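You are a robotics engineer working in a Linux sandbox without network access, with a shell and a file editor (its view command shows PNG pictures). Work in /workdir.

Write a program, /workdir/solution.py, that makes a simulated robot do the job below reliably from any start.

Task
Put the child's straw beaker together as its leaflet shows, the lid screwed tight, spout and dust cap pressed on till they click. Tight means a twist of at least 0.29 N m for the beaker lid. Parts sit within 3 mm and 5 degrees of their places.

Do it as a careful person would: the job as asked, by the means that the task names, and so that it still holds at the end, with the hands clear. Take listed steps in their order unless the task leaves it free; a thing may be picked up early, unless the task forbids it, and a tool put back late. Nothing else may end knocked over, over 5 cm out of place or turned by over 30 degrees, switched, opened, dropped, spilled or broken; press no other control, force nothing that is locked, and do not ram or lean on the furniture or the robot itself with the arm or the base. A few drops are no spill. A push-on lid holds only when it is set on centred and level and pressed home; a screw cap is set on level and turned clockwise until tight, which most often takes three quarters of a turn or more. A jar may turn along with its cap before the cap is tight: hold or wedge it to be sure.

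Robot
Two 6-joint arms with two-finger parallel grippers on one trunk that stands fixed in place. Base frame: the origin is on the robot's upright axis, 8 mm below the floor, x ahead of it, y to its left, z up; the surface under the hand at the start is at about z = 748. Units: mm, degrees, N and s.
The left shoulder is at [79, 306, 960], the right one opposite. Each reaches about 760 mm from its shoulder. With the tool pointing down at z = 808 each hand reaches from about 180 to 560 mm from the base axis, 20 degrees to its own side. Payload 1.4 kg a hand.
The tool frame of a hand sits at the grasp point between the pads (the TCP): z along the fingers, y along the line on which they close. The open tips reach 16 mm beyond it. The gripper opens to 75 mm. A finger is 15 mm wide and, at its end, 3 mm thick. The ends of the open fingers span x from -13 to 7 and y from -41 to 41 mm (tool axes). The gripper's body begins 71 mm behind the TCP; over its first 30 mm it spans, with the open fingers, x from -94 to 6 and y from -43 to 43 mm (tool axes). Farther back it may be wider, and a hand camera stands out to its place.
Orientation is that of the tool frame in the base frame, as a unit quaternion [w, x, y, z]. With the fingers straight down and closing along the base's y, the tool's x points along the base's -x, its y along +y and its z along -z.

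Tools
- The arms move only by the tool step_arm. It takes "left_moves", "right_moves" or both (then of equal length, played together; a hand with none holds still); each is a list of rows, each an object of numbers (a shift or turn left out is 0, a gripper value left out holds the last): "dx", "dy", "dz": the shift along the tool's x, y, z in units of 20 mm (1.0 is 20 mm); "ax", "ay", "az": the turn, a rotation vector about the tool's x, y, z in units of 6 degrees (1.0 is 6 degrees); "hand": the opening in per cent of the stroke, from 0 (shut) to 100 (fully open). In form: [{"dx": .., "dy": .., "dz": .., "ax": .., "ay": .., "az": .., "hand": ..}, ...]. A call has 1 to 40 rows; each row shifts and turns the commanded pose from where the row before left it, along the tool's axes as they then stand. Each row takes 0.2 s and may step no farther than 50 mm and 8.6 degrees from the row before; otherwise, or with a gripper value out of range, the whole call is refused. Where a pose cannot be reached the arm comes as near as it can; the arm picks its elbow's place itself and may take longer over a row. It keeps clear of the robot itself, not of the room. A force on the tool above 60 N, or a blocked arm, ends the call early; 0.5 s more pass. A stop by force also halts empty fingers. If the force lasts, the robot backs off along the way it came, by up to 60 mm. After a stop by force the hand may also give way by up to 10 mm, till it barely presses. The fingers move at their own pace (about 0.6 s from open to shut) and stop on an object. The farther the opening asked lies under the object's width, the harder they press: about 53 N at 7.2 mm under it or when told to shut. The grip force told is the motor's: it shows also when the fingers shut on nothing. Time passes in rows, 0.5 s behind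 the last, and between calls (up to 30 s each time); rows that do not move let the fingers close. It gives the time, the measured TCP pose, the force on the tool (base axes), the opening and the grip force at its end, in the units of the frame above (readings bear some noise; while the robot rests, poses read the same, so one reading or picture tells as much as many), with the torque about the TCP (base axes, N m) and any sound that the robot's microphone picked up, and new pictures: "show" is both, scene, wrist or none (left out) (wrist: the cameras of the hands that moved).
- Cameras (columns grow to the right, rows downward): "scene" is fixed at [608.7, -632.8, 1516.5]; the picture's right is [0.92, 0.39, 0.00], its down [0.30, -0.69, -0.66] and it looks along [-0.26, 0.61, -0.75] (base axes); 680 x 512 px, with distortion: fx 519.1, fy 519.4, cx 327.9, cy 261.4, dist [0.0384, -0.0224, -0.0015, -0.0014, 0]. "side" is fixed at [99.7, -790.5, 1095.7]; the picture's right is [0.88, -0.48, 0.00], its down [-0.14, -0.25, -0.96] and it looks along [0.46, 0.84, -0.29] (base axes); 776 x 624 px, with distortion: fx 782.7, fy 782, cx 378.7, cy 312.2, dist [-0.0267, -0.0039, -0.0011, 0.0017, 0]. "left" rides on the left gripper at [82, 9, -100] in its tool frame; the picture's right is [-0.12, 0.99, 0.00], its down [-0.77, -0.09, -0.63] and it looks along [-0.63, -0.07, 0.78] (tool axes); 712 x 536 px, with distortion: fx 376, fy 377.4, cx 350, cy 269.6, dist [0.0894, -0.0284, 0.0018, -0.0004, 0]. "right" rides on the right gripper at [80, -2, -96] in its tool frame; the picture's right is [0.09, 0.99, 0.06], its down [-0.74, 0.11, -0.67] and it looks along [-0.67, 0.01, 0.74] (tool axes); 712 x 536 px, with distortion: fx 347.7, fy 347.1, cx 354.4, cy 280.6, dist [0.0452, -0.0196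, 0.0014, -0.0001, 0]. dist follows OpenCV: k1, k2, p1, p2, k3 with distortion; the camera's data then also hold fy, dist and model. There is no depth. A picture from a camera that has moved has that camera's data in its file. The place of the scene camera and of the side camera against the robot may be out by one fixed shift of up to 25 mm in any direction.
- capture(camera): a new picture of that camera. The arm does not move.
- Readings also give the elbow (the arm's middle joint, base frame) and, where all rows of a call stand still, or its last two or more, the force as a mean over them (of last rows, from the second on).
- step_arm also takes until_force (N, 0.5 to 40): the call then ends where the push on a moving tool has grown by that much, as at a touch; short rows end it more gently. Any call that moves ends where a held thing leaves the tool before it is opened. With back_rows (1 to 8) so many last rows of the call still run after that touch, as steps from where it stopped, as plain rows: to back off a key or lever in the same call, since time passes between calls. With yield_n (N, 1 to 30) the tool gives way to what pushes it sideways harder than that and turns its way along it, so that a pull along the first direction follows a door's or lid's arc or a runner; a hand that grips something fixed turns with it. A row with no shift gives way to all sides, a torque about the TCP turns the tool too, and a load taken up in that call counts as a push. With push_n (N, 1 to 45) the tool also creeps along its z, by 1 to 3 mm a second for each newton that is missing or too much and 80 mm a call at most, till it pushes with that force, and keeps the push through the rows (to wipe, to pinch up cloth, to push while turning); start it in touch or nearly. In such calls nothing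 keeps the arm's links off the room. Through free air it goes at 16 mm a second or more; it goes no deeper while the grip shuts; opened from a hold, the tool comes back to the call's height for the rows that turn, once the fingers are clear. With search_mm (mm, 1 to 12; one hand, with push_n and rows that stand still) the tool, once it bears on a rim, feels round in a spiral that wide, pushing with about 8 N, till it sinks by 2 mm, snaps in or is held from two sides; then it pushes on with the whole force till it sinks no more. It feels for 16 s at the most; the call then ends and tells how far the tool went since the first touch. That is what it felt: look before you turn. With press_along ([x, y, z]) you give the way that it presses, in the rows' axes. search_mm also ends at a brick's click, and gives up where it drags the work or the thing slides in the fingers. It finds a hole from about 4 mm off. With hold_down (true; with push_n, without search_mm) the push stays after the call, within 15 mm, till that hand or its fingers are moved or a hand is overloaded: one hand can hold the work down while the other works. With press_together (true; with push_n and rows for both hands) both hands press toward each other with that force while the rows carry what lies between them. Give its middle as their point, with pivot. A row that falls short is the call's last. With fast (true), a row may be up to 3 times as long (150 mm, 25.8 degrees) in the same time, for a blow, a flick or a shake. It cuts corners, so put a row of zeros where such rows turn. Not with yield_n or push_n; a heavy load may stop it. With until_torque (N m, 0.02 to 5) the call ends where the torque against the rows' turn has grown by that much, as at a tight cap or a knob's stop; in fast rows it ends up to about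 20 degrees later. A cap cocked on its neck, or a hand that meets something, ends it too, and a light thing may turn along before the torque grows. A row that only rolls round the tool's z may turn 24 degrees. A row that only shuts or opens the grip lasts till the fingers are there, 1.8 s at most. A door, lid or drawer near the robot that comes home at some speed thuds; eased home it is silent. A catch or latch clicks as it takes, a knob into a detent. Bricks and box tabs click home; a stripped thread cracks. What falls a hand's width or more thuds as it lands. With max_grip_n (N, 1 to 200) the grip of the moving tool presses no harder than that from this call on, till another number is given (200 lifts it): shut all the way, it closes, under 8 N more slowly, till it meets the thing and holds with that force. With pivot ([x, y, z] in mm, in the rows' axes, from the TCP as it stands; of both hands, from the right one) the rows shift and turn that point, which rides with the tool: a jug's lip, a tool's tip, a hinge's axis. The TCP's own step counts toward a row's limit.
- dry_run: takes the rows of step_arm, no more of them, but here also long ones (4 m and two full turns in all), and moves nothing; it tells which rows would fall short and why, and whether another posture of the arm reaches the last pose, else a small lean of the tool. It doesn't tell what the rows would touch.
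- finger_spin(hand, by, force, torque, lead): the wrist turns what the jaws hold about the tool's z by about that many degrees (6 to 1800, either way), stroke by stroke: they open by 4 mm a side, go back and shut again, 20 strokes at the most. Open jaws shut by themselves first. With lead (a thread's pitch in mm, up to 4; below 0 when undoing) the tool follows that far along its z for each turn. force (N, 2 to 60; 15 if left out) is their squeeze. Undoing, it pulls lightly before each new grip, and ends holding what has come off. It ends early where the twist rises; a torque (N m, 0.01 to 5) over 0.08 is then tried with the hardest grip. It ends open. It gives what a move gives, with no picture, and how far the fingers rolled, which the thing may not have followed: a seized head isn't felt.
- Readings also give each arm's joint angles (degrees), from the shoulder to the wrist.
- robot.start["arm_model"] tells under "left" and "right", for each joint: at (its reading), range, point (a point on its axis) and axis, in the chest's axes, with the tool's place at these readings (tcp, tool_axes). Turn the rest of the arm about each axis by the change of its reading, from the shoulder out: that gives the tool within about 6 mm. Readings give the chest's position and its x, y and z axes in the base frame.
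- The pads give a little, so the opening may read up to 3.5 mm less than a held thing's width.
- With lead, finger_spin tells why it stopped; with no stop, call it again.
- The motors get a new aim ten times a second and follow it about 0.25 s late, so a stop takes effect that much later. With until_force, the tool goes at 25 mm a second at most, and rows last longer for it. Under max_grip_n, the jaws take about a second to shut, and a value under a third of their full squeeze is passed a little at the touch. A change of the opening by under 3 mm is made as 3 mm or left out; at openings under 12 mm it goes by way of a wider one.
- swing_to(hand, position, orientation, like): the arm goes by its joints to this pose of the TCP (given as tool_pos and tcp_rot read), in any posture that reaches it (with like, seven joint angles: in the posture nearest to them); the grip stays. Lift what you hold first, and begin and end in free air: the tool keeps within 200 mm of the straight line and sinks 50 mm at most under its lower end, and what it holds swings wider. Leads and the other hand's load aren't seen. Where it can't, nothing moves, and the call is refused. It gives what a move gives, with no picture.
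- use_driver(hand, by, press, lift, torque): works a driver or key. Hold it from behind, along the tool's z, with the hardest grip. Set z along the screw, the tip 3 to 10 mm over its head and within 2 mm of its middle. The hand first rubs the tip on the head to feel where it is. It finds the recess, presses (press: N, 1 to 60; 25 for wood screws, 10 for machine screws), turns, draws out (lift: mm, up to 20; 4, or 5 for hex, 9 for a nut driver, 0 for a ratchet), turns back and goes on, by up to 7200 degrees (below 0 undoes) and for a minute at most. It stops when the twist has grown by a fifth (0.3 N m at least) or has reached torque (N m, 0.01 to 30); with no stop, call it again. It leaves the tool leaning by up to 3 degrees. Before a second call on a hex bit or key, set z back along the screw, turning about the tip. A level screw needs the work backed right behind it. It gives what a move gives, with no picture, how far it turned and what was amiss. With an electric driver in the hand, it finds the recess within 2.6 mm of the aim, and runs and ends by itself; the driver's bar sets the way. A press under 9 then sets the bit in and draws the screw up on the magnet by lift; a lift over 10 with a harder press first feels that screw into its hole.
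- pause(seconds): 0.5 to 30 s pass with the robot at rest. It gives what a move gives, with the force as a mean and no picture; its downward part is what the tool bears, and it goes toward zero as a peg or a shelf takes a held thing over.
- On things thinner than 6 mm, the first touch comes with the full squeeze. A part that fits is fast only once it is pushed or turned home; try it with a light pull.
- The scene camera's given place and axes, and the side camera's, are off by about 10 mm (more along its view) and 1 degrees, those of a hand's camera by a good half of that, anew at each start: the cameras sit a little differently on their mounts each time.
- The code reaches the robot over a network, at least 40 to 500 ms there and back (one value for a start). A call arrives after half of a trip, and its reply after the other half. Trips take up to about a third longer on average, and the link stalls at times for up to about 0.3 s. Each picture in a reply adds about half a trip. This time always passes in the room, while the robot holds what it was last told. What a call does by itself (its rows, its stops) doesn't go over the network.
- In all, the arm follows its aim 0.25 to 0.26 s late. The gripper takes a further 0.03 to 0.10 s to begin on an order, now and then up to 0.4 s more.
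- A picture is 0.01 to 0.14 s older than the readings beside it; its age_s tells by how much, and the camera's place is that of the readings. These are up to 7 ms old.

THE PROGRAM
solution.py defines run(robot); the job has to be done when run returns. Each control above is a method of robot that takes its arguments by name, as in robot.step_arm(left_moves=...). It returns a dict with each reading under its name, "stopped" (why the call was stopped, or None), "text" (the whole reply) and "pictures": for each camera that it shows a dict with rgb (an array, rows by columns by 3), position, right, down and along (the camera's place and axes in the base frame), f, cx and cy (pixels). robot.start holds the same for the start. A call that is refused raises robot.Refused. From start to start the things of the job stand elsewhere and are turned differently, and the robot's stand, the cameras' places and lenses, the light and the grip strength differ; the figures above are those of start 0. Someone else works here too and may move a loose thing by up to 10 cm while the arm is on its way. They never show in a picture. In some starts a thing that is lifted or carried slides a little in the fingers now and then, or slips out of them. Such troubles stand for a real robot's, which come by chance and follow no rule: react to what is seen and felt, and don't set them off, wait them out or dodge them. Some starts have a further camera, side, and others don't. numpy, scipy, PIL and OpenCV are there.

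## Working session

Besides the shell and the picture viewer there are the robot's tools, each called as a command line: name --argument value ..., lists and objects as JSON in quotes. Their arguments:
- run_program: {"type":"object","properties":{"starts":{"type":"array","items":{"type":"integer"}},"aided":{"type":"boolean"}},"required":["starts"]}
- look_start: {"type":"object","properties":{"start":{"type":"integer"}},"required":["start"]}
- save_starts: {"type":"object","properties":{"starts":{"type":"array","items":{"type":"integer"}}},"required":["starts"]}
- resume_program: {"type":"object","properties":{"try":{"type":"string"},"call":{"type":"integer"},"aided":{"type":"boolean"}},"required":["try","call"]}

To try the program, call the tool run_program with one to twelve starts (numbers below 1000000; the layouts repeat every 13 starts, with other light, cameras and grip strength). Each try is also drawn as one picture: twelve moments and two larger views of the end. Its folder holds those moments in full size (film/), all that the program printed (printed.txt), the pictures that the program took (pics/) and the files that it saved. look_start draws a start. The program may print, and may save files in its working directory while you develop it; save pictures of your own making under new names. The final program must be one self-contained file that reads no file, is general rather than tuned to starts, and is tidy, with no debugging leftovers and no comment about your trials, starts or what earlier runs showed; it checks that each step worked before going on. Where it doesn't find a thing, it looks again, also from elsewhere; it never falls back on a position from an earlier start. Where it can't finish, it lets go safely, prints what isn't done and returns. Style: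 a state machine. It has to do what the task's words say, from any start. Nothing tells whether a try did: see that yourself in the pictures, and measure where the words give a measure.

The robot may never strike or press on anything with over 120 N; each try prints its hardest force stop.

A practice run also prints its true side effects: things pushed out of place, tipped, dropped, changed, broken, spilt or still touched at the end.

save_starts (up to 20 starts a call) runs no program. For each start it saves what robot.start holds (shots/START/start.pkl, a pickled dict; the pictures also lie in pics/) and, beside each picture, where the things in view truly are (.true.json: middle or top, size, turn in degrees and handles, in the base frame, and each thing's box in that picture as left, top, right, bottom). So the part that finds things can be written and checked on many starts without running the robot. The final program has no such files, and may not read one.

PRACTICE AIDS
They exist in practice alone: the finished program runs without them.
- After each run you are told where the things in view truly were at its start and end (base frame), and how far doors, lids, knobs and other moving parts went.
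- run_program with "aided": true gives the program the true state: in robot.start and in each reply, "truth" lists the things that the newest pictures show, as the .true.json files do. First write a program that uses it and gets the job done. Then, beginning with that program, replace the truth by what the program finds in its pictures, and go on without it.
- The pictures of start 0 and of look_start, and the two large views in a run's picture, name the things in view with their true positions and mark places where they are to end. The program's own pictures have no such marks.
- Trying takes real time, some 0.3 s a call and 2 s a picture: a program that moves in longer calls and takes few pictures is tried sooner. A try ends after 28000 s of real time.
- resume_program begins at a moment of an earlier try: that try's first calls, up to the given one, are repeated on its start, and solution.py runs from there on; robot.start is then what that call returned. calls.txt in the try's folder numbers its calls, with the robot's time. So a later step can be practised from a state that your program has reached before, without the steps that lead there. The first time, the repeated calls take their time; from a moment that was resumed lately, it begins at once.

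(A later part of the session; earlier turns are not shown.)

View /tmp/m.jpg

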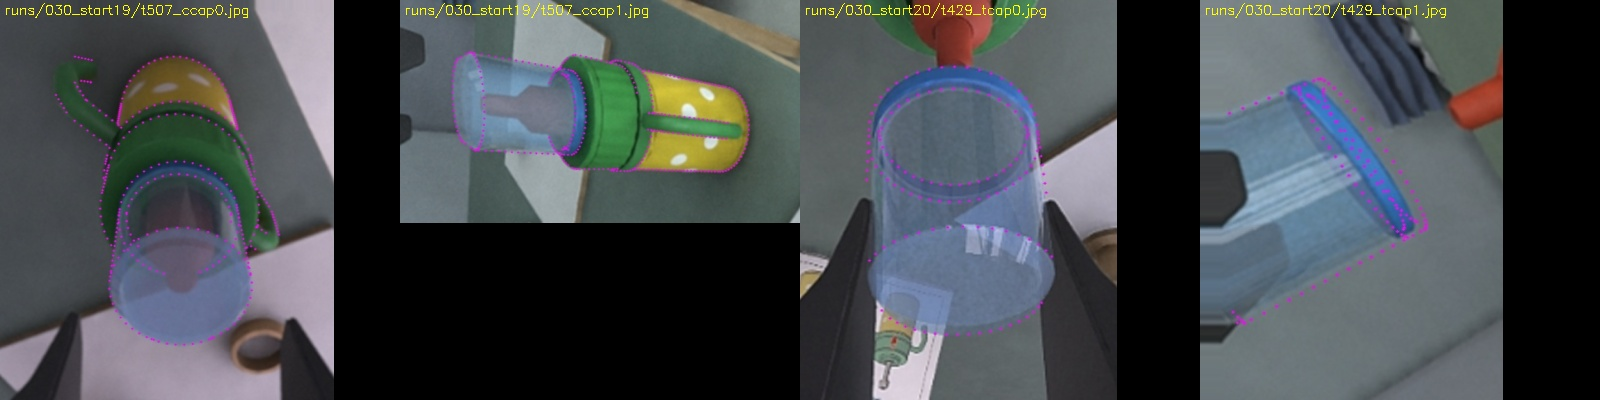

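```bash
cd /workdir && wc -l src/*.py && cat src/g_job.py
```

```text
   313 src/a_geometry.py
   386 src/b_shapes.py
   279 src/c_vision.py
   181 src/d_arm.py
   353 src/e_world.py
   245 src/f_planning.py
   616 src/g_job.py
  2373 total
# ------------------------------------------------------------------------------------------------
# The job
# ------------------------------------------------------------------------------------------------

HOVER = 8.0          # how far over its entry a part is lined up
FIRM = 60.0          # N: the hardest grip
PUSHES = (12, 20, 28, 36, 44, 50, 55)  # N: tried in turn on a push fit
TIGHT = 0.55         # N m as read: the 0.29 asked, and ample allowance for the joints' friction
HALF_TURN = np.arange(0, 181, 6) * DEG  # the steps of a stroke of screwing
TWIST = np.arange(0, 97, 6) * DEG       # and of tightening
SETBACKS = 6         # so many are borne for each part
HEADINGS = turn(Z, np.arange(0, 360, 15) * DEG)
FOOT = shift(16 * Z) @ turn(Y, -140 * DEG) @ DOWN @ shift(-PAD)  # the grasp on the beaker's foot
# The left hand's poses for looking over the table: x, y, z, heading, lean, sway and opening.
LOOKOUTS = ((290, 400, 1000, 0, -10, 0, 75), (270, 230, 1000, 0, -15, 0, 0),
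            (330, 150, 1020, -35, 5, 0, 0), (420, 170, 980, -10, 10, 25, 75),
            (450, 300, 1000, 0, 15, 0, 0), (420, 420, 990, -60, 0, -15, 0),
            (380, 200, 1000, 50, 0, 10, 37), (330, 330, 1050, 0, 10, 0, 0))


class Askew(Setback):
    """A part is seen on the beaker, but not in its place."""


class State(enum.Enum):
    SURVEY = enum.auto()    # look over the table and find everything
    CHOOSE = enum.auto()    # take the leaflet's next step and plan for it
    PICK = enum.auto()
    PUT_DOWN = enum.auto()  # put what is held on the table, nearer or another way round
    SET_ON = enum.auto()    # put what is held on the beaker
    INSPECT = enum.auto()   # bring the cameras to a part that is found on the beaker
    CHECK = enum.auto()     # see that the part sits in its place
    REFIT = enum.auto()     # plan to take it again if it doesn't
    SCREW = enum.auto()
    TIGHTEN = enum.auto()
    PRESS = enum.auto()
    RECOVER = enum.auto()   # after a setback: draw back, to look again
    LEAVE = enum.auto()     # let go, clear the hands and tell what isn't done
    END = enum.auto()


FASTENINGS = {LID: (State.SCREW, State.TIGHTEN), SPOUT: (State.PRESS,), CAP: (State.PRESS,)}


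class Job:
    """The state machine. Each state is a method that gives the next state.

    pending lists the states that the part last set on still needs to be fast.
    """

    def __init__(self, robot):
        self.arms = [Arm(robot, name) for name in SIDES]
        self.world = World(robot, self.arms)
        self.body = self.world.body
        self.plan = self.work_spot = None
        self.pending = []
        self.setbacks = Counter()

    @property
    def loose(self):
        """The parts that aren't on the beaker yet, in the leaflet's order."""
        return [part for part in self.world.parts[1:] if part not in self.body.load]

    @property
    def holder(self):
        return next((arm for arm in self.arms if arm.held), None)

    def is_held(self, thing):
        return any(arm.held is thing for arm in self.arms)

    def travel(self, arm, joints):
        for stop in Planner(self.world, arm).route(joints):
            arm.travel(stop)

    def go_home(self, arm):
        if np.abs(arm.home - arm.joints).max() > 8 * DEG:
            self.travel(arm, arm.home)
        if not arm.held and arm.opening < STROKE - 3:
            arm.open()

    def sight(self, arm, thing, reach=(12, 12, 3)):
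        """Makes sure with a hand's camera of where a thing is, and gives the view."""
        view = self.world.view(arm.name)
        if self.world.track(thing, [view], reach) <= FAINT:
            raise Setback(f"the {thing.model.name} isn't seen where it should be")
        return view

    def sight_held(self, arm, views=None):
        if not self.world.track_held(arm, views or [self.world.view(arm.name)]):
            raise Setback(f"the {arm.held.model.name} isn't seen in the fingers")

    def approach(self, arm, thing, grasp):
        """Brings the open hand before a grasp on a thing, with the other hand out of the way."""
        self.go_home(self.world.partner(arm))
        arm.open()
        self.travel(arm, arm.calibration.joints(thing.pose @ grasp @ BACK))
        self.sight(arm, thing)

    # SURVEY ---------------------------------------------------------------------------------------

    def survey(self):
        world, views = self.world, []
        if not world.boards:
            for arm in self.arms:
                world.find_bracket(arm)
                arm.travel(arm.home)
        for arm in self.arms:
            views += [world.view(arm.name)] if arm.held else self.look_around(arm)
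        views += world.fixed_views()
        if world.boards:
            world.register(views)
        elif not world.calibrate(views):
            raise Setback("the boards aren't seen")
        things = [thing for thing in [self.body] + self.loose if not self.is_held(thing)]
        if self.body in world.find_all(things, views):
            raise Setback("the beaker isn't found")
        if self.body in things:
            self.take_stock(views)
        return State.CHOOSE

    def look_around(self, arm):
        """Views from high over the table; after each setback they are taken from other places."""
        count, views = sum(self.setbacks.values()), []
        aside = circle(5)[count % 5] * 30 * (count > 0)
        for x, y, z, heading, lean, sway, opening in LOOKOUTS:
            tool = (shift(aside + [x, y * arm.side, z]) @ turn(Z, heading * arm.side * DEG)
                    @ turn(Y, -lean * DEG) @ turn(X, -sway * arm.side * DEG) @ DOWN)
            arm.travel(arm.calibration.joints(tool).clip(JOINT_LOW, JOINT_HIGH))
            arm.open(opening)
            views.append(self.world.view(arm.name))
        arm.travel(arm.home)
        arm.open()
        return views

    def take_stock(self, views):
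        """Sees which parts are on the beaker: some may have come off, or the next fallen on."""
        world, load = self.world, self.body.load
        nearest = world.best_views(views, self.body.middle, [])
        while load and world.quality(load[-1], nearest) < 0.6 * FAINT:
            world.find(self.unload(), views)
        for part in self.loose[:1]:
            if part.pose is None and world.find_on_beaker(part, nearest) < FAINT:
                part.pose = None

    def accept(self, part):
        self.body.load.append(part)
        part.carrier = self.body
        part.spread = leeway((1, 1, 0.5 + part.model.proud), (0.7, 0.7, 10))
        self.pending = list(FASTENINGS.get(part.model, ()))

    def unload(self):
        part, self.pending = self.body.load.pop(), []
        part.carrier = None
        return part

    # CHOOSE ---------------------------------------------------------------------------------------

    def choose(self):
        body = self.body
        if self.holder:
            return self.carry_on(self.holder)
        if tilt(body.pose) > 20 * DEG:
            self.plan = self.plan_move(body, self.work_places())
        elif not self.loose and not self.pending:
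            return State.LEAVE
        elif not self.pending and self.world.is_on_beaker(self.loose[0]):
            return State.INSPECT
        elif self.is_astray():
            self.plan = self.plan_move(body, self.work_places())
        elif self.pending:
            return self.pending[0]
        elif self.loose[0].pose is None:
            raise Setback(f"the {self.loose[0].model.name} isn't found")
        else:
            self.plan = self.plan_fitting(self.loose[0]) or self.plan_staging(self.loose[0])
        return State.PICK

    def is_astray(self):
        """Whether the beaker stands off the place where it is worked on, and can be taken there."""
        if self.work_spot is None:
            self.work_places()
        distance = norm(self.work_spot - self.body.pose[:3, 3])
        return distance > (60 if self.body.load else 25) and State.SCREW not in self.pending

    def carry_on(self, arm):
        """Plans for a thing as it sits in the fingers, and gives the state that puts it."""
        if arm.held is self.body:
            self.plan = self.plan_move(self.body, self.work_places())
        else:
            self.plan = self.plan_fitting(arm.held)
            if self.plan:
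                return State.SET_ON
            self.plan = self.plan_staging(arm.held)
        if not self.plan:
            raise Setback(f"the {arm.held.model.name} can't be put down as it is held")
        return State.PUT_DOWN

    def handy_spot(self, thing, radius):
        """A free place that is within both arms' reach, and well within one's."""
        spots, room = self.world.free_spots(thing, radius)
        near, far = np.sort([norm((spots - arm.calibration.root[:3, 3])[:, :2], axis=1)
                             for arm in self.arms], 0)
        costs = 3 * np.maximum(near, 420) + far - 3 * np.minimum(room, 110) + 8 * spots[:, 2]
        costs += 30 * (np.maximum(radius + 30 - room, 0) + np.maximum(near - 475, 0))
        return spots[costs.argmin()]

    def work_places(self):
        self.work_spot = self.handy_spot(self.body, 40)
        return shift(self.work_spot) @ HEADINGS

    def plan_move(self, thing, places, lift=LIFT):
        """The best way for either arm to get a thing to one of the places, or None."""
        world = self.world
        plans = [Planner(world, arm, [thing], world.partner(arm).home).move(thing, places, lift)
                 for arm in ([self.holder] if self.is_held(thing) else self.arms)]
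        return min(filter(None, plans), key=lambda plan: plan.cost, default=None)

    def plan_fitting(self, part):
        """The best way to set a part on, or None. If it is held low, it is let go higher up."""
        for drop in part.model.drop + np.array([0, 4, 8] if self.is_held(part) else [0]):
            places = part.seat_on(self.body, drop) @ HEADINGS
            lift = self.body.points[:, 2].max() + 20 - places[0, 2, 3]
            if plan := self.plan_move(part, places, lift):
                return replace(plan, drop=drop)
        return None

    def plan_staging(self, part):
        """The best way to put a part down so that it can be fitted from there, or None.

        Failing that, it is put down as nearly upright as can be, and left to settle.
        """
        world, plans = self.world, []
        spot = self.handy_spot(part, part.radius + 10) - Z * world.table.height
        for lean in part.model.rests:
            spins = HEADINGS[::12] if part.model is RING and lean % 180 else HEADINGS
            for pose in shift(spot) @ world.resting_poses(part, lean)[::3 if lean % 180 else 99]:
                first = None if lean == 0 and part.model is STRAW else self.plan_move(part, pose @ spins)
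                second = first and self.plan_fitting(Thing(part.model, part.table, pose))
                if second:
                    plans.append((first.cost + 2 * second.cost, len(plans), first))
            if plans:
                return min(plans)[2]
        for lean, height in itertools.product(range(0, 181, 20), (0, 20)):
            poses = shift(spot + height * Z) @ world.resting_poses(part, lean)[::2]
            if plan := self.plan_move(part, np.vstack(poses[:, None] @ HEADINGS[::2])):
                return plan
        return None

    # PICK and PUT_DOWN ----------------------------------------------------------------------------

    def pick(self):
        if not self.plan:
            raise Setback("the next part can't be reached")
        self.take(self.plan, self.plan.thing.model.squeeze)
        return self.carry_on(self.plan.arm)

    def take(self, plan, squeeze):
        arm, thing = plan.arm, plan.thing
        self.approach(arm, thing, plan.grasp)
        arm.open(plan.opening)
        arm.reach(thing.pose @ plan.grasp, (1.8, 1.2))
        TRACE("grasp", offset(inv(thing.pose @ plan.grasp) @ arm.tool, np.eye(4)))
        arm.close(squeeze, plan.width)
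        arm.hold(thing)
        arm.grip = shift(-Y * (arm.grip @ plan.grasp)[1, 3]) @ arm.grip
        arm.clicked = False
        planner = Planner(self.world, arm)
        if not self.world.is_on_beaker(thing) and (aside := planner.way_aside()).any():
            arm.glide(shift(aside) @ arm.tool)
        arm.glide(shift(planner.way_up()) @ arm.tool)
        self.sight_held(arm)

    def put_down(self):
        plan, arm = self.plan, self.plan.arm
        tool = plan.place @ inv(arm.grip)
        self.go_home(self.world.partner(arm))
        self.travel(arm, arm.calibration.joints(shift(plan.lift * Z) @ tool))
        if self.world.track_held(arm, [self.world.view(arm.name)]):
            tool = arm.aligned(plan.place)
        arm.glide(shift(-2 * Z) @ tool, 3)
        arm.let_go(plan.opening)
        plan.thing.move(shift(-self.world.altitude(plan.thing) * Z) @ plan.thing.pose)
        self.sight(arm, plan.thing)
        return State.CHOOSE

    # SET_ON and CHECK -----------------------------------------------------------------------------

    def watch(self, arm, part, across):
        """Takes a camera to where it sees a part go on, across the sight that an arm now has."""
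        body = self.body
        sight = (across.tool @ across.calibration.mount)[:3, 3] - body.middle
        heights = np.linspace(50, max(130, part.model.entry + 50), 5)
        mouth = place(body.pose, grid(span(25, 25), span(25, 25), heights))
        self.travel(arm, Planner(self.world, arm).lookout(mouth, [part, body] + body.load, sight))

    def set_on(self):
        plan, arm, part = self.plan, self.plan.arm, self.plan.thing
        self.travel(arm, arm.calibration.joints(shift(plan.lift * Z) @ plan.place @ inv(arm.grip)))
        self.watch(self.world.partner(arm), part, arm)
        self.measure()
        for attempt in range(8):
            self.hover()
            if self.enter():
                break
            arm.dip(-HOVER)
            self.measure()
        else:
            raise Setback(f"the {part.model.name} doesn't go on")
        self.sink()
        arm.let_go(plan.opening)
        part.clicked = arm.clicked
        return State.CHECK

    def measure(self):
        """Looks at the beaker from two sides; gives where the held part's foot is from its gate."""
        world, arm, part = self.world, self.plan.arm, self.plan.thing
        watcher = world.partner(arm)
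        views = [world.view(arm.name), world.view(watcher.name)]
        if world.track(self.body, views[:1]) <= FAINT:
            self.watch(watcher, part, watcher)
            views.append(world.view(watcher.name))
        for view in views[1:]:
            world.align(view)
        self.sight_held(arm, views)
        if min(world.compare(part, views)) < FAINT:
            raise Setback("the beaker isn't seen where it should be")
        arm.hold(part)
        relative = inv(world.gate(part)) @ part.pose
        TRACE("relative", relative[:3, 3], relative[:2, 2] / DEG)
        return relative[:3, 3]

    def hover(self):
        """Brings the held part to where a dip takes it through its gate."""
        arm, model = self.plan.arm, self.plan.thing.model
        for correction in range(6):
            tool = arm.aligned(self.world.gate(arm.held))
            joints = arm.calibration.joints(tool, arm.sense)
            joints = joints + SHOULDER * (HOVER + model.taper) / arm.tip(joints)[1][2]
            miss = arm.miss(joints)
            TRACE("miss", miss)
            if correction and (miss < (model.play, 3.5)).all():
                break
            if norm(miss) > 5:
                arm.glide(arm.calibration.tool(joints))
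            arm.settle(joints, (0.7 * model.play, 2.5))
            self.measure()

    def enter(self):
        """Dips the held part; gives whether it has gone through its gate."""
        foot = (inv(self.world.gate(self.plan.thing)) @ self.plan.thing.pose)[:3, 3]
        for attempt in range(2):
            self.plan.arm.dip(foot[2] + 5)
            foot = self.measure()
            if norm(foot[:2]) > 3:
                break
            if foot[2] < -1.6:
                return True
        return False

    def sink(self):
        """Lowers the held part, stage by stage, to where it is let go, or until it binds."""
        arm = self.plan.arm
        goal = arm.aligned(arm.held.seat_on(self.body, self.plan.drop))
        for tool in straight(arm.tool, goal, 25) if arm.tool[2, 3] > goal[2, 3] + 3 else ():
            arm.glide(tool, 3)
            TRACE("sink", offset(arm.tool, tool), arm.force)
            if arm.tool[2, 3] > tool[2, 3] + 7:
                arm.press(0)
                break

    def inspect(self):
        for arm in self.arms:
            self.watch(arm, self.loose[0], self.world.partner(arm))
        return State.CHECK

    def check(self):
        world, part = self.world, self.loose[0]
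        views = sorted([world.view(arm.name) for arm in self.arms],
                       key=lambda view: norm(view.eye - self.body.middle))
        world.track(self.body, views[:1], (12, 12, 6))
        world.align(views[1])
        world.find_on_beaker(part, views)
        if min(world.compare(part, views)) < FAINT:
            part.pose = None
            raise Setback(f"the {part.model.name} isn't seen on the beaker")
        if not self.is_seated(part, part.model.proud):
            raise Askew(f"the {part.model.name} doesn't sit in its place")
        self.accept(part)
        return State.CHOOSE

    def refit(self):
        self.plan = self.plan_fitting(self.loose[0]) or self.plan_staging(self.loose[0])
        return State.PICK

    def is_seated(self, part, proud=0.0):
        """Whether a part is on the axis, level and as far down as it should be."""
        relative, point = inv(part.seat_on(self.body)) @ part.pose, part.grips[0].height * Z
        error = place(relative, point[None])[0] - point
        TRACE("seated", error, relative[:2, 2] / DEG)
        return norm(error[:2]) < 2.8 and error[2] < proud + 2.2 and tilt(relative) < 4.5 * DEG

    def is_home(self, arm, part):
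        """Looks at the lid as it is screwed on; gives whether it is right down."""
        view = self.sight(arm, self.body)
        fit([view], [self.body] + self.body.load, [self.body, part], self.world.things)
        TRACE("compare", part, [view], [self.world.quality(part, [view])])
        return self.world.quality(part, [view]) > 0.6 * FAINT and self.is_seated(part)

    # SCREW, TIGHTEN and PRESS ---------------------------------------------------------------------

    def over(self, height, point=PAD, rolls=(0.0,), leans=span(15, 15) * DEG):
        """The arm and the grasp that best put a point of the tool on the beaker's axis from above.

        The tool may take one of the leans, and has to be able to turn clockwise by all the rolls.
        """
        heading, lean = grid(np.arange(0, 360, 5) * DEG, leans).T
        grasps = turn(Z, heading) @ shift(height * Z) @ turn(Y, lean) @ DOWN @ shift(-point)
        tools = self.body.pose @ [grasps @ BACK, *[turn(Z, -roll) @ grasps for roll in rolls]]
        options = []
        for arm in self.arms:
            joints = arm.calibration.joints(tools)
            costs = (strain(joints) + np.abs(joints[..., 2] - np.pi / 2)).max(0) + slant(grasps)
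            options.append((costs.min(), arm, grasps[costs.argmin()]))
        cost, arm, grasp = min(options, key=lambda option: option[0])
        if np.isinf(cost):
            raise Setback("the beaker stands too far away")
        return arm, grasp

    def screw(self):
        """Turns the lid down its thread, pressing the beaker on the table so that it stays."""
        body, lid = self.body, self.body.load[-1]
        height, width, *_ = body.grips[0]
        arm, grasp = self.over(height + 2, rolls=HALF_TURN[::5])
        self.approach(arm, body, grasp)
        tool, strokes_home = body.pose @ grasp, 0
        for stroke in range(9):
            tool = shift((body.pose @ grasp - tool)[:3, 3]) @ tool
            arm.reach(tool, (1.5, 2))
            arm.close(FIRM, width)
            arm.press(25)
            arm.roll(tool, -Z, HALF_TURN[1:], 25)
            arm.press(0)
            arm.release()
            arm.roll(arm.tool, Z, HALF_TURN[1:])
            strokes_home += self.is_home(arm, lid) and stroke > 0
            if strokes_home == 2:
                break
        else:
            self.unload()
            raise Setback("the lid doesn't go down its thread")
        arm.glide(arm.tool @ BACK)
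        self.pending.remove(State.SCREW)
        return State.CHOOSE

    def tighten(self):
        """On the table the beaker turns along, so it is lifted and the other hand holds it."""
        world, body = self.world, self.body
        height, width, *_ = body.grips[0]
        arm, grasp = self.over(height)
        helper = world.partner(arm)
        self.take(Move(0.0, arm, body, grasp, width), FIRM)
        posture, foothold = self.meeting(arm, helper)
        self.travel(arm, posture)
        self.sight_held(arm)
        self.travel(helper, helper.calibration.joints(body.pose @ foothold @ BACK))
        self.sight(helper, body, (12, 12, 12))
        helper.reach(body.pose @ foothold, (2, 2))
        helper.close(FIRM, width)
        for stroke in range(8):
            if self.twist(arm):
                break
            helper.hold(body)
            arm.release()
            arm.roll(arm.tool, body.pose[:3, 2], TWIST[1:])
            arm.close(FIRM, width)
            arm.hold(body)
            helper.held = None
        else:
            raise Setback("the lid doesn't get tight")
        self.pending.remove(State.TIGHTEN)
        arm.press(0)
        helper.let_go()
        self.go_home(helper)
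        self.sight_held(arm)
        return State.CHOOSE

    def meeting(self, arm, helper):
        """Where an arm can hold the beaker aslant by its lid while the helper takes its foot.

        Gives the arm's posture, and the helper's grasp.
        """
        world = self.world
        options = grid(span(60, 60) + 420, span(100, 50), world.table.height + span(45, 30) + 125,
                       (span(20, 20) - 90 * helper.side) * DEG, np.array([60, 70, 80]) * DEG)
        beakers = shift(options[:, :3]) @ turn(Z, options[:, 3]) @ turn(Y, options[:, 4])
        beakers = (beakers[:, None] @ HEADINGS)[:, :, None]
        holds = arm.calibration.joints(beakers @ turn(Z, -TWIST[::8]) @ inv(arm.grip))
        helps = helper.calibration.joints(beakers @ FOOT @ [np.eye(4), BACK])
        costs = [(strain(joints) + 5 * np.abs(joints[..., 3:]).sum(-1)).max(-1)
                 for joints in (holds, helps)]
        first, second = [cost.argmin(1) for cost in costs]
        planners = [Planner(world, a, [self.body], world.partner(a).home)
                    for a in (arm, helper)]

        def surcharge(i):
            rooms = [planners[0].room(joints, STROKE, True) for joints in holds[i, first[i]]]
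            rooms += [planners[1].room(joints, STROKE) for joints in helps[i, second[i]]]
            return crowding(min(rooms), 15, 35)

        _, i = cheapest(costs[0].min(1) + costs[1].min(1) + options[:, 2] / 5, surcharge, 400)
        if i is None:
            raise Setback("the hands can't meet")
        return holds[i, first[i], 0], inv(HEADINGS[first[i]]) @ HEADINGS[second[i]] @ FOOT

    @staticmethod
    def twist(arm):
        """Turns the lid by one stroke, a little at a time. Gives whether it has become tight."""
        tool, axis, twists = arm.tool, arm.held.pose[:3, 2], [0.0]
        for angle in TWIST[1:]:
            arm.roll(tool, -axis, [angle - 3 * DEG, angle])
            twists.append(arm.moment @ axis)
            if np.mean(twists[-2:]) > TIGHT:
                break
        TRACE("twists", np.round(twists, 2).tolist())
        return np.mean(twists[-2:]) > TIGHT

    def press(self):
        """Presses the last part down with the fingertips, harder and harder until it clicks."""
        body, part = self.body, self.body.load[-1]
        button = body.local(part.pose[:3, 3])[2] + part.model.button
        arm, grasp = self.over(button * part.scale + 4, FINGERTIP, leans=span(30, 10) * DEG)
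        self.approach(arm, body, grasp)
        arm.reach(body.pose @ grasp, (1, 2))
        arm.close(FIRM)
        arm.clicked = False
        for push in PUSHES:
            arm.press(push)
            TRACE("push", push, arm.force, (inv(part.pose) @ arm.tool)[:3, 3], arm.opening)
            if arm.clicked:
                break
        arm.press(0)
        part.clicked |= arm.clicked
        arm.let_go()
        if not part.clicked:
            self.unload()
            raise Askew(f"the {part.model.name} doesn't click home")
        part.pose = coaxial(part.pose, part.seat_on(body))
        self.pending.remove(State.PRESS)
        return State.CHOOSE

    # RECOVER and LEAVE ----------------------------------------------------------------------------

    def after_setback(self, state, setback):
        """The state that follows one that has failed."""
        self.setbacks[len(self.body.load)] += 1
        if state is State.LEAVE:
            return State.END
        if max(self.setbacks.values()) > SETBACKS:
            return State.LEAVE
        return State.REFIT if isinstance(setback, Askew) else State.RECOVER

    def recover(self):
        for arm in self.arms:
            arm.press(0)
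            if arm.opening < 3:
                arm.held = None
        for arm in sorted(self.arms, key=lambda arm: bool(arm.held)):
            self.draw_back(arm)
        for arm in sorted(self.arms, key=lambda arm: bool(arm.held)):
            self.go_home(arm)
        if self.holder:
            self.world.track_held(self.holder, [self.world.view(self.holder.name)])
        return State.SURVEY

    def draw_back(self, arm):
        """Takes a hand out from among the things, or lifts what it holds clear of the beaker."""
        if not arm.held:
            if Planner.hand_gap(arm.tool, arm.opening, self.world.points) < 20:
                arm.let_go(0)
        elif self.world.is_on_beaker(arm.held):
            rise = self.body.points[:, 2].max() + 20 - arm.held.points[:, 2].min()
            arm.glide(shift(max(rise, 0) * Z) @ arm.tool)

    def leave(self):
        if self.holder:
            self.recover()
        if self.holder:
            self.lay_down(self.holder)
        self.recover()
        return State.END

    def lay_down(self, arm):
        """Puts what is held on a free place, whichever way up it is."""
        thing = arm.held
        spot = self.handy_spot(thing, thing.radius + 10)
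        foot = np.r_[thing.middle[:2], thing.points[:, 2].min()]
        self.plan = self.plan_move(thing, shift(spot) @ HEADINGS @ shift(-foot) @ thing.pose)
        if self.plan:
            with suppress(Setback):
                self.put_down()

    def undone(self):
        words = {State.SCREW: "screwed down", State.TIGHTEN: "tight", State.PRESS: "pressed home"}
        return ([f"the {self.body.load[-1].model.name} isn't {words[state]}" for state in self.pending]
                + [f"the {part.model.name} isn't fitted" for part in self.loose])


def run(robot):
    job, state = Job(robot), State.SURVEY
    while state is not State.END:
        try:
            state = getattr(job, state.name.lower())()
        except (Setback, robot.Refused) as setback:
            print(f"{state.name}: {setback}")
            state = job.after_setback(state, setback)
    print("Not done: " + "; ".join(job.undone()) if job.undone() else "The beaker is put together.")
```

```bash
cd /workdir && cat src/d_arm.py
```

```text
# ------------------------------------------------------------------------------------------------
# Arms
# ------------------------------------------------------------------------------------------------

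STROKE = 75.0
ROW_KEYS, ROW_UNITS = ("dx", "dy", "dz", "ax", "ay", "az"), leeway(20, 6)
SHOULDER = np.eye(6)[1]
FINGERTIP = np.array([1.0, 0.0, 16.0])
PAD = np.array([0.0, 0.0, 8.0])
BACK = shift(-40 * Z)  # from a grasp to where the tool comes from and goes to


class Setback(Exception):
    """A step didn't work out. The job looks again and goes on from what it sees."""


class Arm:
    """One arm: its readings, the aim of its motors, what it holds and the calls that move it.

    home is a posture high up and out of the other arm's way, grip the held thing's pose in the
    tool's frame, and sense the way that each joint last moved.
    """

    FRICTION = DEG * np.array([.3, .85, .85, .55, .45, .45])
    STIFFNESS = 1000 * np.array([80, 75, 75, 9, 9, 9])  # N mm a radian

    def __init__(self, robot, name):
        self.robot, self.name, self.side = robot, name, SIDES[name]
        bracket = inv(self.read_pose(robot.start)) @ camera_pose(robot.start["pictures"][name])
        self.calibration = Calibration(self.side, bracket)
        self.home = DEG * np.array([22 * self.side, 0, 98, 76, 0, 20 * self.side])
        self.held = self.grip = None
        self.clicked = False
        self.sense = np.zeros(6)
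        self.read(robot.start)
        self.aim = self.goal = self.joints
        self.push = 0.0

    def read_pose(self, reply):
        rotation = Rotation.from_quat(np.roll(reply[self.name + "_tcp_rot"], -1))
        return shift(reply[self.name + "_tool_pos"]) @ turn(rotation.as_rotvec())

    def read(self, reply):
        self.joints = solve_joints(inv(self.calibration.root) @ self.read_pose(reply))
        self.opening = reply[self.name + "_width"]
        self.force = np.array(reply.get(self.name + "_mean force", reply[self.name + "_ft_force"]))
        self.moment = np.array(reply[self.name + "_moment"])
        if self.held:
            self.held.move(self.tool @ self.grip)

    @property
    def tool(self):
        return self.calibration.tool(self.joints, self.sense)

    def hand(self):
        return Thing(hand_model(round(self.opening)), pose=self.tool)

    def play(self, rows, **options):
        """Plays rows until they end or the robot stops them, and gives the last reply."""
        for first in range(0, len(rows), 40):
            reply = self.robot.step_arm(**{self.name + "_moves": rows[first:first + 40]}, **options)
            self.read(reply)
            self.clicked |= any(sound in str(reply.get("heard")) for sound in ("snap", "click"))
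            if reply["stopped"] or "out of reach" in reply["text"]:
                self.aim, self.push = self.joints, 0.0
                raise Setback(f"the {self.name} arm stopped: {reply['stopped'] or 'out of reach'}")
        return reply

    def send(self, aims, **options):
        """Takes the motors' aim through these joint angles, a row for each where that can be."""
        aims = np.clip(aims, JOINT_LOW - 2 * DEG, JOINT_HIGH + 2 * DEG)
        poses = chain(np.vstack([self.aim, aims]))[:, 6]
        poses = np.vstack([poses[:1]] + [straight(start, end, 48, 8.4 * DEG)
                                         for start, end in zip(poses, poses[1:])])
        steps = [offset(step, np.eye(4)) / ROW_UNITS for step in inv(poses[:-1]) @ poses[1:]]
        self.aim = aims[-1]
        return self.play([dict(zip(ROW_KEYS, step.tolist())) for step in steps], **options)

    def wind_up(self, joints, push):
        """How far the motors' aim must lie beyond the joints to push straight down at the TCP."""
        frames = self.calibration.frames(joints)
        return -push * joint_slopes(frames, frames[6, :3, 3])[2] / self.STIFFNESS

    def follow(self, path, push=0.0, **options):
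        """Follows a path of joint angles, while the push on the work goes over to the one given.

        A joint trails its aim by its friction, so the aim leads. In the end it is taken back,
        or else the next jolt would let the joints creep on.
        """
        aims, lead = [], np.zeros(6)
        steps = np.diff(np.vstack([self.goal if self.push else self.joints, path]), axis=0)
        for joints, step, force in zip(path, steps, np.linspace(self.push, push, len(path) + 1)[1:]):
            lead = np.clip(lead + 4 * step, -self.FRICTION, self.FRICTION)
            self.sense = np.clip(self.sense + step / (0.15 * DEG), -1, 1)
            aims.append(joints + lead + self.wind_up(joints, force))
        self.goal, self.push = path[-1], push
        return self.send(aims + 3 * aims[-1:] + [aims[-1] - lead], **options)

    def press(self, push):
        """Eases the push over to a new one, with the tool in its place."""
        count = int(abs(push - self.push) / 4) + 1
        return self.follow([self.goal if self.push else self.joints] * count, push)

    def travel(self, joints):
        """Goes through free air, easing in and out. The aim then lies within the friction."""
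        count = int(np.abs(joints - self.joints) @ [1, 1, 0.7, 0.5, 0.5, 0.5] / (8 * DEG)) + 3
        shares = (1 - np.cos(np.linspace(0, np.pi, count + 1)[1:])) / 2
        self.follow(self.joints + shares[:, None] * (joints - self.joints))
        self.aim = self.joints + np.clip(self.aim - self.joints, -self.FRICTION, self.FRICTION)

    def glide(self, tool, step=5.0):
        """Moves the tool straight to a pose nearby."""
        path = self.calibration.joints(straight(self.tool, tool, step, step * 0.6 * DEG))
        self.follow(path.clip(JOINT_LOW - DEG, JOINT_HIGH + DEG))

    def aligned(self, pose):
        """The tool's pose that gives the held thing the foot and the axis of this pose."""
        return coaxial(self.tool @ self.grip, pose) @ inv(self.grip)

    def tip(self, joints):
        """Where the held thing's foot, or else the TCP, is; and how the shoulder moves it."""
        frames = self.calibration.frames(joints, self.sense)
        point = (frames[6] @ self.grip if self.held else frames[6])[:3, 3]
        return point, joint_slopes(frames, point)[:3, 1]

    def miss(self, joints):
        """How far the tip is from its place at these joints: beside a dip's way, and in height."""
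        goal, way = self.tip(joints)
        error = self.tip(self.joints)[0] - goal
        return np.array([norm(error - way * error[2] / way[2]), abs(error[2])])

    def settle(self, joints, within):
        """Lands on joint angles nearby, with a dying shake that frees the joints from friction."""
        shake = np.outer(np.r_[np.linspace(3, 1, 8) * ([1, -1] * 4), 0],
                         self.FRICTION * [1, 1, -1, 1, 1, 1])
        self.sense = np.zeros(6)
        for attempt in range(20):
            self.send(joints + shake)
            self.aim = joints + (self.joints - joints) / (2 + attempt / 2)
            if (self.miss(joints) / max(1, attempt / 8) < within).all():
                break

    def reach(self, tool, within):
        self.glide(tool)
        if (self.miss(self.calibration.joints(tool, self.sense)) > within).any():
            self.settle(self.calibration.joints(tool), within)

    def dip(self, depth):
        """Lowers the tip by the shoulder alone: the other joints stay stuck, so it can't stray."""
        change = -SHOULDER * depth / self.tip(self.joints)[1][2]
        self.follow(np.linspace(self.joints, self.joints + change, 7)[1:])

    def hold(self, thing):
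        self.held, self.grip = thing, inv(self.tool) @ thing.pose

    def release(self, opening=STROKE):
        """Opens by degrees, so that the thing doesn't cling to a finger."""
        for width in (self.opening + 3, self.opening + 7, max(opening, self.opening + 10)):
            self.open(width)

    def let_go(self, opening=STROKE):
        self.release(opening)
        self.glide(self.tool @ BACK)

    def roll(self, tool, axis, angles, push=0.0):
        """Turns the tool from a pose through these angles, about an axis between its pads."""
        tools = about((tool @ shift(PAD))[:3, 3], turn(axis, angles)) @ tool
        self.follow(self.calibration.joints(tools), push)

    def open(self, opening=STROKE):
        self.held = None
        self.play([{"hand": float(np.clip(100 * opening / STROKE, 0, 100))}])

    def close(self, force, width=None):
        """Shuts the fingers, on something of this width if one is given."""
        self.play([{"hand": 0}, {}, {}], max_grip_n=force)
        TRACE("width", self.opening, width)
        if width and not max(width - 8, 3) < self.opening < width + 3:
            raise Setback(f"the {self.name} fingers stopped at {self.opening} mm, not {width:.0f}")
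```

```bash
cd /workdir && cat src/f_planning.py
```

```text
# ------------------------------------------------------------------------------------------------
# Planning
# ------------------------------------------------------------------------------------------------

LIFT = 25.0  # how far a thing is lifted at least, before it is carried
LINK_RADIUS = 45.0
TRUNK = grid(span(75, 15) + 90, span(390, 15), (840, 870, 900))


def joint_margin(joints):
    return np.minimum(joints - JOINT_LOW, JOINT_HIGH - joints).min(-1)


def strain(joints):
    """A cost that grows toward the ends of the joints' range, and is infinite beyond them."""
    margin = joint_margin(joints) / DEG
    return np.where(margin > 1, 2 * np.maximum(10 - margin, 0), np.inf)


def link_beads(frames):
    return beads([frames[1, :3, 3] + 100 * frames[1, :3, 2], *frames[2:5, :3, 3]], 30.0)[0]


def cheapest(costs, surcharge, limit=150):
    """The least of costs[i] + surcharge(i), and its i. Surcharges are reckoned only as needed."""
    best = np.inf, None
    for i in np.argsort(costs)[:limit]:
        if costs[i] >= best[0]:
            break
        cost = costs[i] + surcharge(i)
        if cost < best[0]:
            best = cost, i
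    return best


def crowding(room, least, ample):
    """A cost for having less than ample room, which is infinite under the least."""
    return np.inf if room < least else 40 * max(0.0, (ample - room) / (ample - least)) ** 2


def slant(tool):
    """A cost for a tool that doesn't point straight down."""
    return (tilt(tool @ DOWN) / DEG) ** 2 / 120


def grasps(thing):
    """The tool's poses, in a thing's frame, that take it by a round place; and widths and costs."""
    rank, azimuth, pitch, short = grid(range(len(thing.grips)), np.arange(0, 360, 10) * DEG,
                                       span(150, 10) * DEG, (0, 0.4, 0.7)).T
    height, width, x, lean, depth = np.array(thing.grips)[rank.astype(int)].T
    tools = (shift(np.c_[x, 0 * x, height]) @ turn(Y, lean) @ turn(Z, azimuth) @ turn(Y, pitch)
             @ DOWN @ shift(np.outer(depth * (1 - short), Z) - FINGERTIP))
    return tools, width, 25 * (rank > 0) + 40 * short


@dataclass
class Move:
    """A way to move a thing: the tool's pose in its frame, the fingers' openings, where it goes."""

    cost: float
    arm: Arm
    thing: Thing
    grasp: np.ndarray
    width: float
    opening: float = STROKE
    place: np.ndarray = None
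    lift: float = 0.0
    drop: float = 0.0


class Planner:
    """Finds postures and ways for one arm that keep clear of the things and of the other arm.

    The other arm is taken to stand at partner_joints, if they are given.
    """

    def __init__(self, world, arm, ignore=(), partner_joints=None):
        self.world, self.arm, self.calibration = world, arm, arm.calibration
        ignore = [t for thing in [*ignore, arm.held] if thing for t in [thing] + thing.load]
        self.things = np.vstack([place(thing.pose, thing.cloud) for thing in world.things
                                 if thing not in ignore])
        partner = world.partner(arm)
        frames = partner.calibration.frames(
            partner.joints if partner_joints is None else partner_joints)
        links = link_beads(frames)[:, None] + LINK_RADIUS * unit(grid(*[(-1, 0, 1)] * 3))
        self.partner = Thing(hand_model(round(partner.opening)), pose=frames[6])
        self.robot = np.vstack([TRUNK, links.reshape(-1, 3), place(frames[6], self.partner.cloud)])
        self.tree = cKDTree(np.r_[self.things, self.robot])

    @staticmethod
    def hand_gap(tool, opening, points):
        """How near points come to the hand; its bulky parts count as nearer than they are."""
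        points = place(inv(tool), points)
        points = points[(np.abs(points + 120 * Z) < [200, 160, 240]).all(1)]
        gaps = [block.gap(points).min(initial=100) for block in hand_model(round(opening)).shapes]
        return min(min(gaps[:4]), min(gaps[4:]) - 5)

    def height_over_ground(self, points):
        return (points[:, 2] - self.world.ground(points)).min()

    def load_room(self, thing, pose):
        points = place(pose @ inv(thing.pose), thing.points[::7])
        return min(self.tree.query(points, distance_upper_bound=50)[0].min(),
                   self.height_over_ground(points))

    def room(self, joints, opening, loaded=False):
        """The least distance between the arm and anything else, in this posture."""
        frames = self.calibration.frames(joints)
        tool, blocks = frames[6], hand_model(round(opening)).shapes
        rooms = [self.hand_gap(tool, opening, self.things),
                 self.hand_gap(tool, opening, self.robot) - 45,
                 self.tree.query(link_beads(frames))[0].min() - LINK_RADIUS - 20]
        rooms += [self.height_over_ground(place(tool, block.corners)) + allowance
                  for block, allowance in zip(blocks, (3, 3, 0, 0, -5, -5, -5))]
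        if loaded and self.arm.held:
            rooms.append(self.load_room(self.arm.held, tool @ self.arm.grip))
        return min(rooms)

    def is_free(self, start, end, wanted):
        """Whether the way between two postures has room, or near its ends as much as they have."""
        count = int(np.abs(end - start).sum() / (3 * DEG)) + 2
        rooms = [self.room(joints, self.arm.opening, True) for joints in (start, end)]
        for i in sorted(range(1, count), key=lambda i: -(i & -i)):
            needed = min(wanted, rooms[0] + 1.5 * (i - 2), rooms[1] + 1.5 * (count - i - 2))
            if self.room(start + (end - start) * i / count, self.arm.opening, True) < needed:
                return False
        return True

    def route(self, goal):
        """Postures through which the arm can travel to the goal."""
        start = self.arm.joints
        lifts = [DEG * np.array([0, -lift, bend, 0, 0, 0])
                 for lift in (0, 8, 16, 30, 45) for bend in (0, lift, -lift / 2)][2:]
        lifts = sorted(itertools.product(lifts, lifts), key=lambda pair: np.abs(pair).sum())
        ways = [[start + first, goal + last] for first, last in lifts]
        ways += [[way[0], self.arm.home, way[1]] for way in ways]
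        is_free = cache(lambda *leg: self.is_free(np.array(leg[0]), np.array(leg[1]), leg[2]))
        for wanted, way in itertools.product((22, 10, 2), ways):
            stops = [start, *np.clip(way, JOINT_LOW, JOINT_HIGH), goal]
            stops = list(dict.fromkeys(map(tuple, stops)))
            if all(is_free(*leg, wanted) for leg in zip(stops, stops[1:])):
                return np.array(stops[1:])
        raise Setback(f"there is no free way for the {self.arm.name} arm")

    def lookout(self, points, subjects, across):
        """A posture from which the camera sees points on some things, across a line of sight."""
        options = grid(np.arange(0, 360, 15) * DEG, np.arange(10, 80, 12) * DEG,
                       (220, 260, 300, 350, 420), np.arange(0, 360, 30) * DEG, span(22, 22) * DEG)
        azimuth, rise, away, roll, pan = options.T
        cameras = (shift(points.mean(0)) @ turn(Z, azimuth) @ turn(Y, np.pi / 2 + rise)
                   @ shift(-away[:, None] * Z) @ turn(Z, roll) @ turn(X, -15 * DEG) @ turn(Y, pan))
        tools = cameras @ inv(self.calibration.mount)
        joints = self.calibration.joints(tools)
        costs = (strain(joints) + np.abs(rise / DEG - 20) / 2 + away / 8 + 10 * np.abs(pan)
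                 + 2 * np.abs(joints - self.arm.joints).sum(1))
        costs += 50 * np.cos(azimuth - np.arctan2(across[1], across[0])) ** 2
        hand, able = hand_model(round(STROKE)), np.isfinite(costs)
        corners = place(tools[able], np.vstack([block.corners for block in hand.shapes[2:]]))
        cramped = (cKDTree(self.robot).query(corners, distance_upper_bound=70)[0] < 70).any(1)
        costs[able] += np.where(cramped, np.inf, 0)
        blockers = [thing for thing in self.world.things if thing not in subjects] + [self.partner]

        def surcharge(i):
            hidden = [thing.hides(cameras[i, :3, 3], points)
                      for thing in blockers + [Thing(hand, pose=tools[i])]]
            return 60 * np.any(hidden, 0).mean() + crowding(self.room(joints[i], STROKE), 15, 35)

        _, best = cheapest(costs, surcharge, 1000)
        if best is None:
            raise Setback(f"the {self.arm.name} hand finds no place to look from")
        return joints[best]

    def way_aside(self):
        """The shift, mostly none, that takes the held thing from under what is over it."""
        points = self.arm.held.points[::3]
        tree = cKDTree(self.things[self.things[:, 2] > points[:, 2].min() + 8])

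        def merit(aside):
            way = beads([0 * Z, aside, aside + 60 * Z], 4.0)[0]
            gaps = tree.query(points + way[:, None], distance_upper_bound=5)[0].min(1)
            return -np.square(5 - gaps.clip(0, 5)).sum() - norm(aside) / 2

        return max([0 * Z, *(20 * circle(12) + 4 * Z)], key=merit)

    def way_up(self):
        """The shift that lifts the held thing clear of what is round it, as far as the arm can."""
        lifts = np.arange(LIFT, 150, 15)
        postures = self.calibration.joints(shift(np.outer(lifts, Z)) @ self.arm.tool)
        rooms = [min(self.room(joints, self.arm.opening, True), 18) for joints in postures]
        return Z * lifts[np.argmax(rooms - lifts / 20 - 100 * (joint_margin(postures) < 0))]

    def reach_costs(self, tools, lift):
        """What it costs the arm to take these poses, to back off from them and to lift."""
        corners = np.vstack([block.corners for block in hand_model(20).shapes])
        lowest = (tools[..., 2, :3] @ corners.T).min(-1) + tools[..., 2, 3]
        margin = joint_margin(solve_joints(inv(self.calibration.base) @ tools))
        able = (lowest > self.world.table.height) & (margin > -8 * DEG)
        costs, tools = np.full(able.shape, np.inf), tools[able]
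        if able.any():
            joints = self.calibration.joints(np.stack([tools, tools @ BACK, shift(lift * Z) @ tools]))
            costs[able] = slant(tools) + strain(joints).max(0) + np.abs(joints[0, :, 4:]).sum(1)
        return costs

    def placement(self, grasp, opening, places, lift):
        """Of some places for a thing that is held by this grasp, the best one's cost and number."""
        tools = places @ grasp

        def surcharge(i):
            return crowding(self.room(self.calibration.joints(tools[i]), opening), 1.5, 10)

        return cheapest(self.reach_costs(tools, lift), surcharge, 20)

    def move(self, thing, places, lift):
        """The best way to put a thing at one of the places, picking it up first if need be."""
        arm = self.arm
        if arm.held is thing:
            opening = min(arm.opening + 14, STROKE)
            cost, i = self.placement(inv(arm.grip), opening, places, lift)
            if i is None:
                return None
            return Move(cost, arm, thing, inv(arm.grip), arm.opening, opening, places[i], lift)
        local, widths, costs = grasps(thing)
        tools, points, moves = thing.pose @ local, thing.points, {}
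        costs = costs + self.reach_costs(tools, 25) + 40 * np.abs(tools[:, 2, 1])
        able, ends = np.isfinite(costs), np.zeros(len(costs))
        ends[able] = self.reach_costs(places @ local[able, None], lift).min(1)

        def crowding_at(i, opening):
            way = tools[i] @ shift(np.outer((0, 15, 40), -Z))
            return crowding(min(min(self.room(joints, opening), self.hand_gap(tool, opening, points))
                                for tool, joints in zip(way, self.calibration.joints(way))), 1.5, 10)

        def surcharge(i):
            openings = np.unique(np.minimum(widths[i] + [10, 18, 26], STROKE))[::-1]
            cost, j = cheapest(np.arange(len(openings)), lambda j: crowding_at(i, openings[j]))
            end, k = (np.inf, None) if j is None else self.placement(
                local[i], min(widths[i] + 14, STROKE), places, lift)
            if k is not None:
                moves[i] = arm, thing, local[i], widths[i], openings[j], places[k], lift
            return cost + end - ends[i]

        cost, i = cheapest(costs + ends, surcharge, 600)
        return None if i is None else Move(cost, *moves[i])
```

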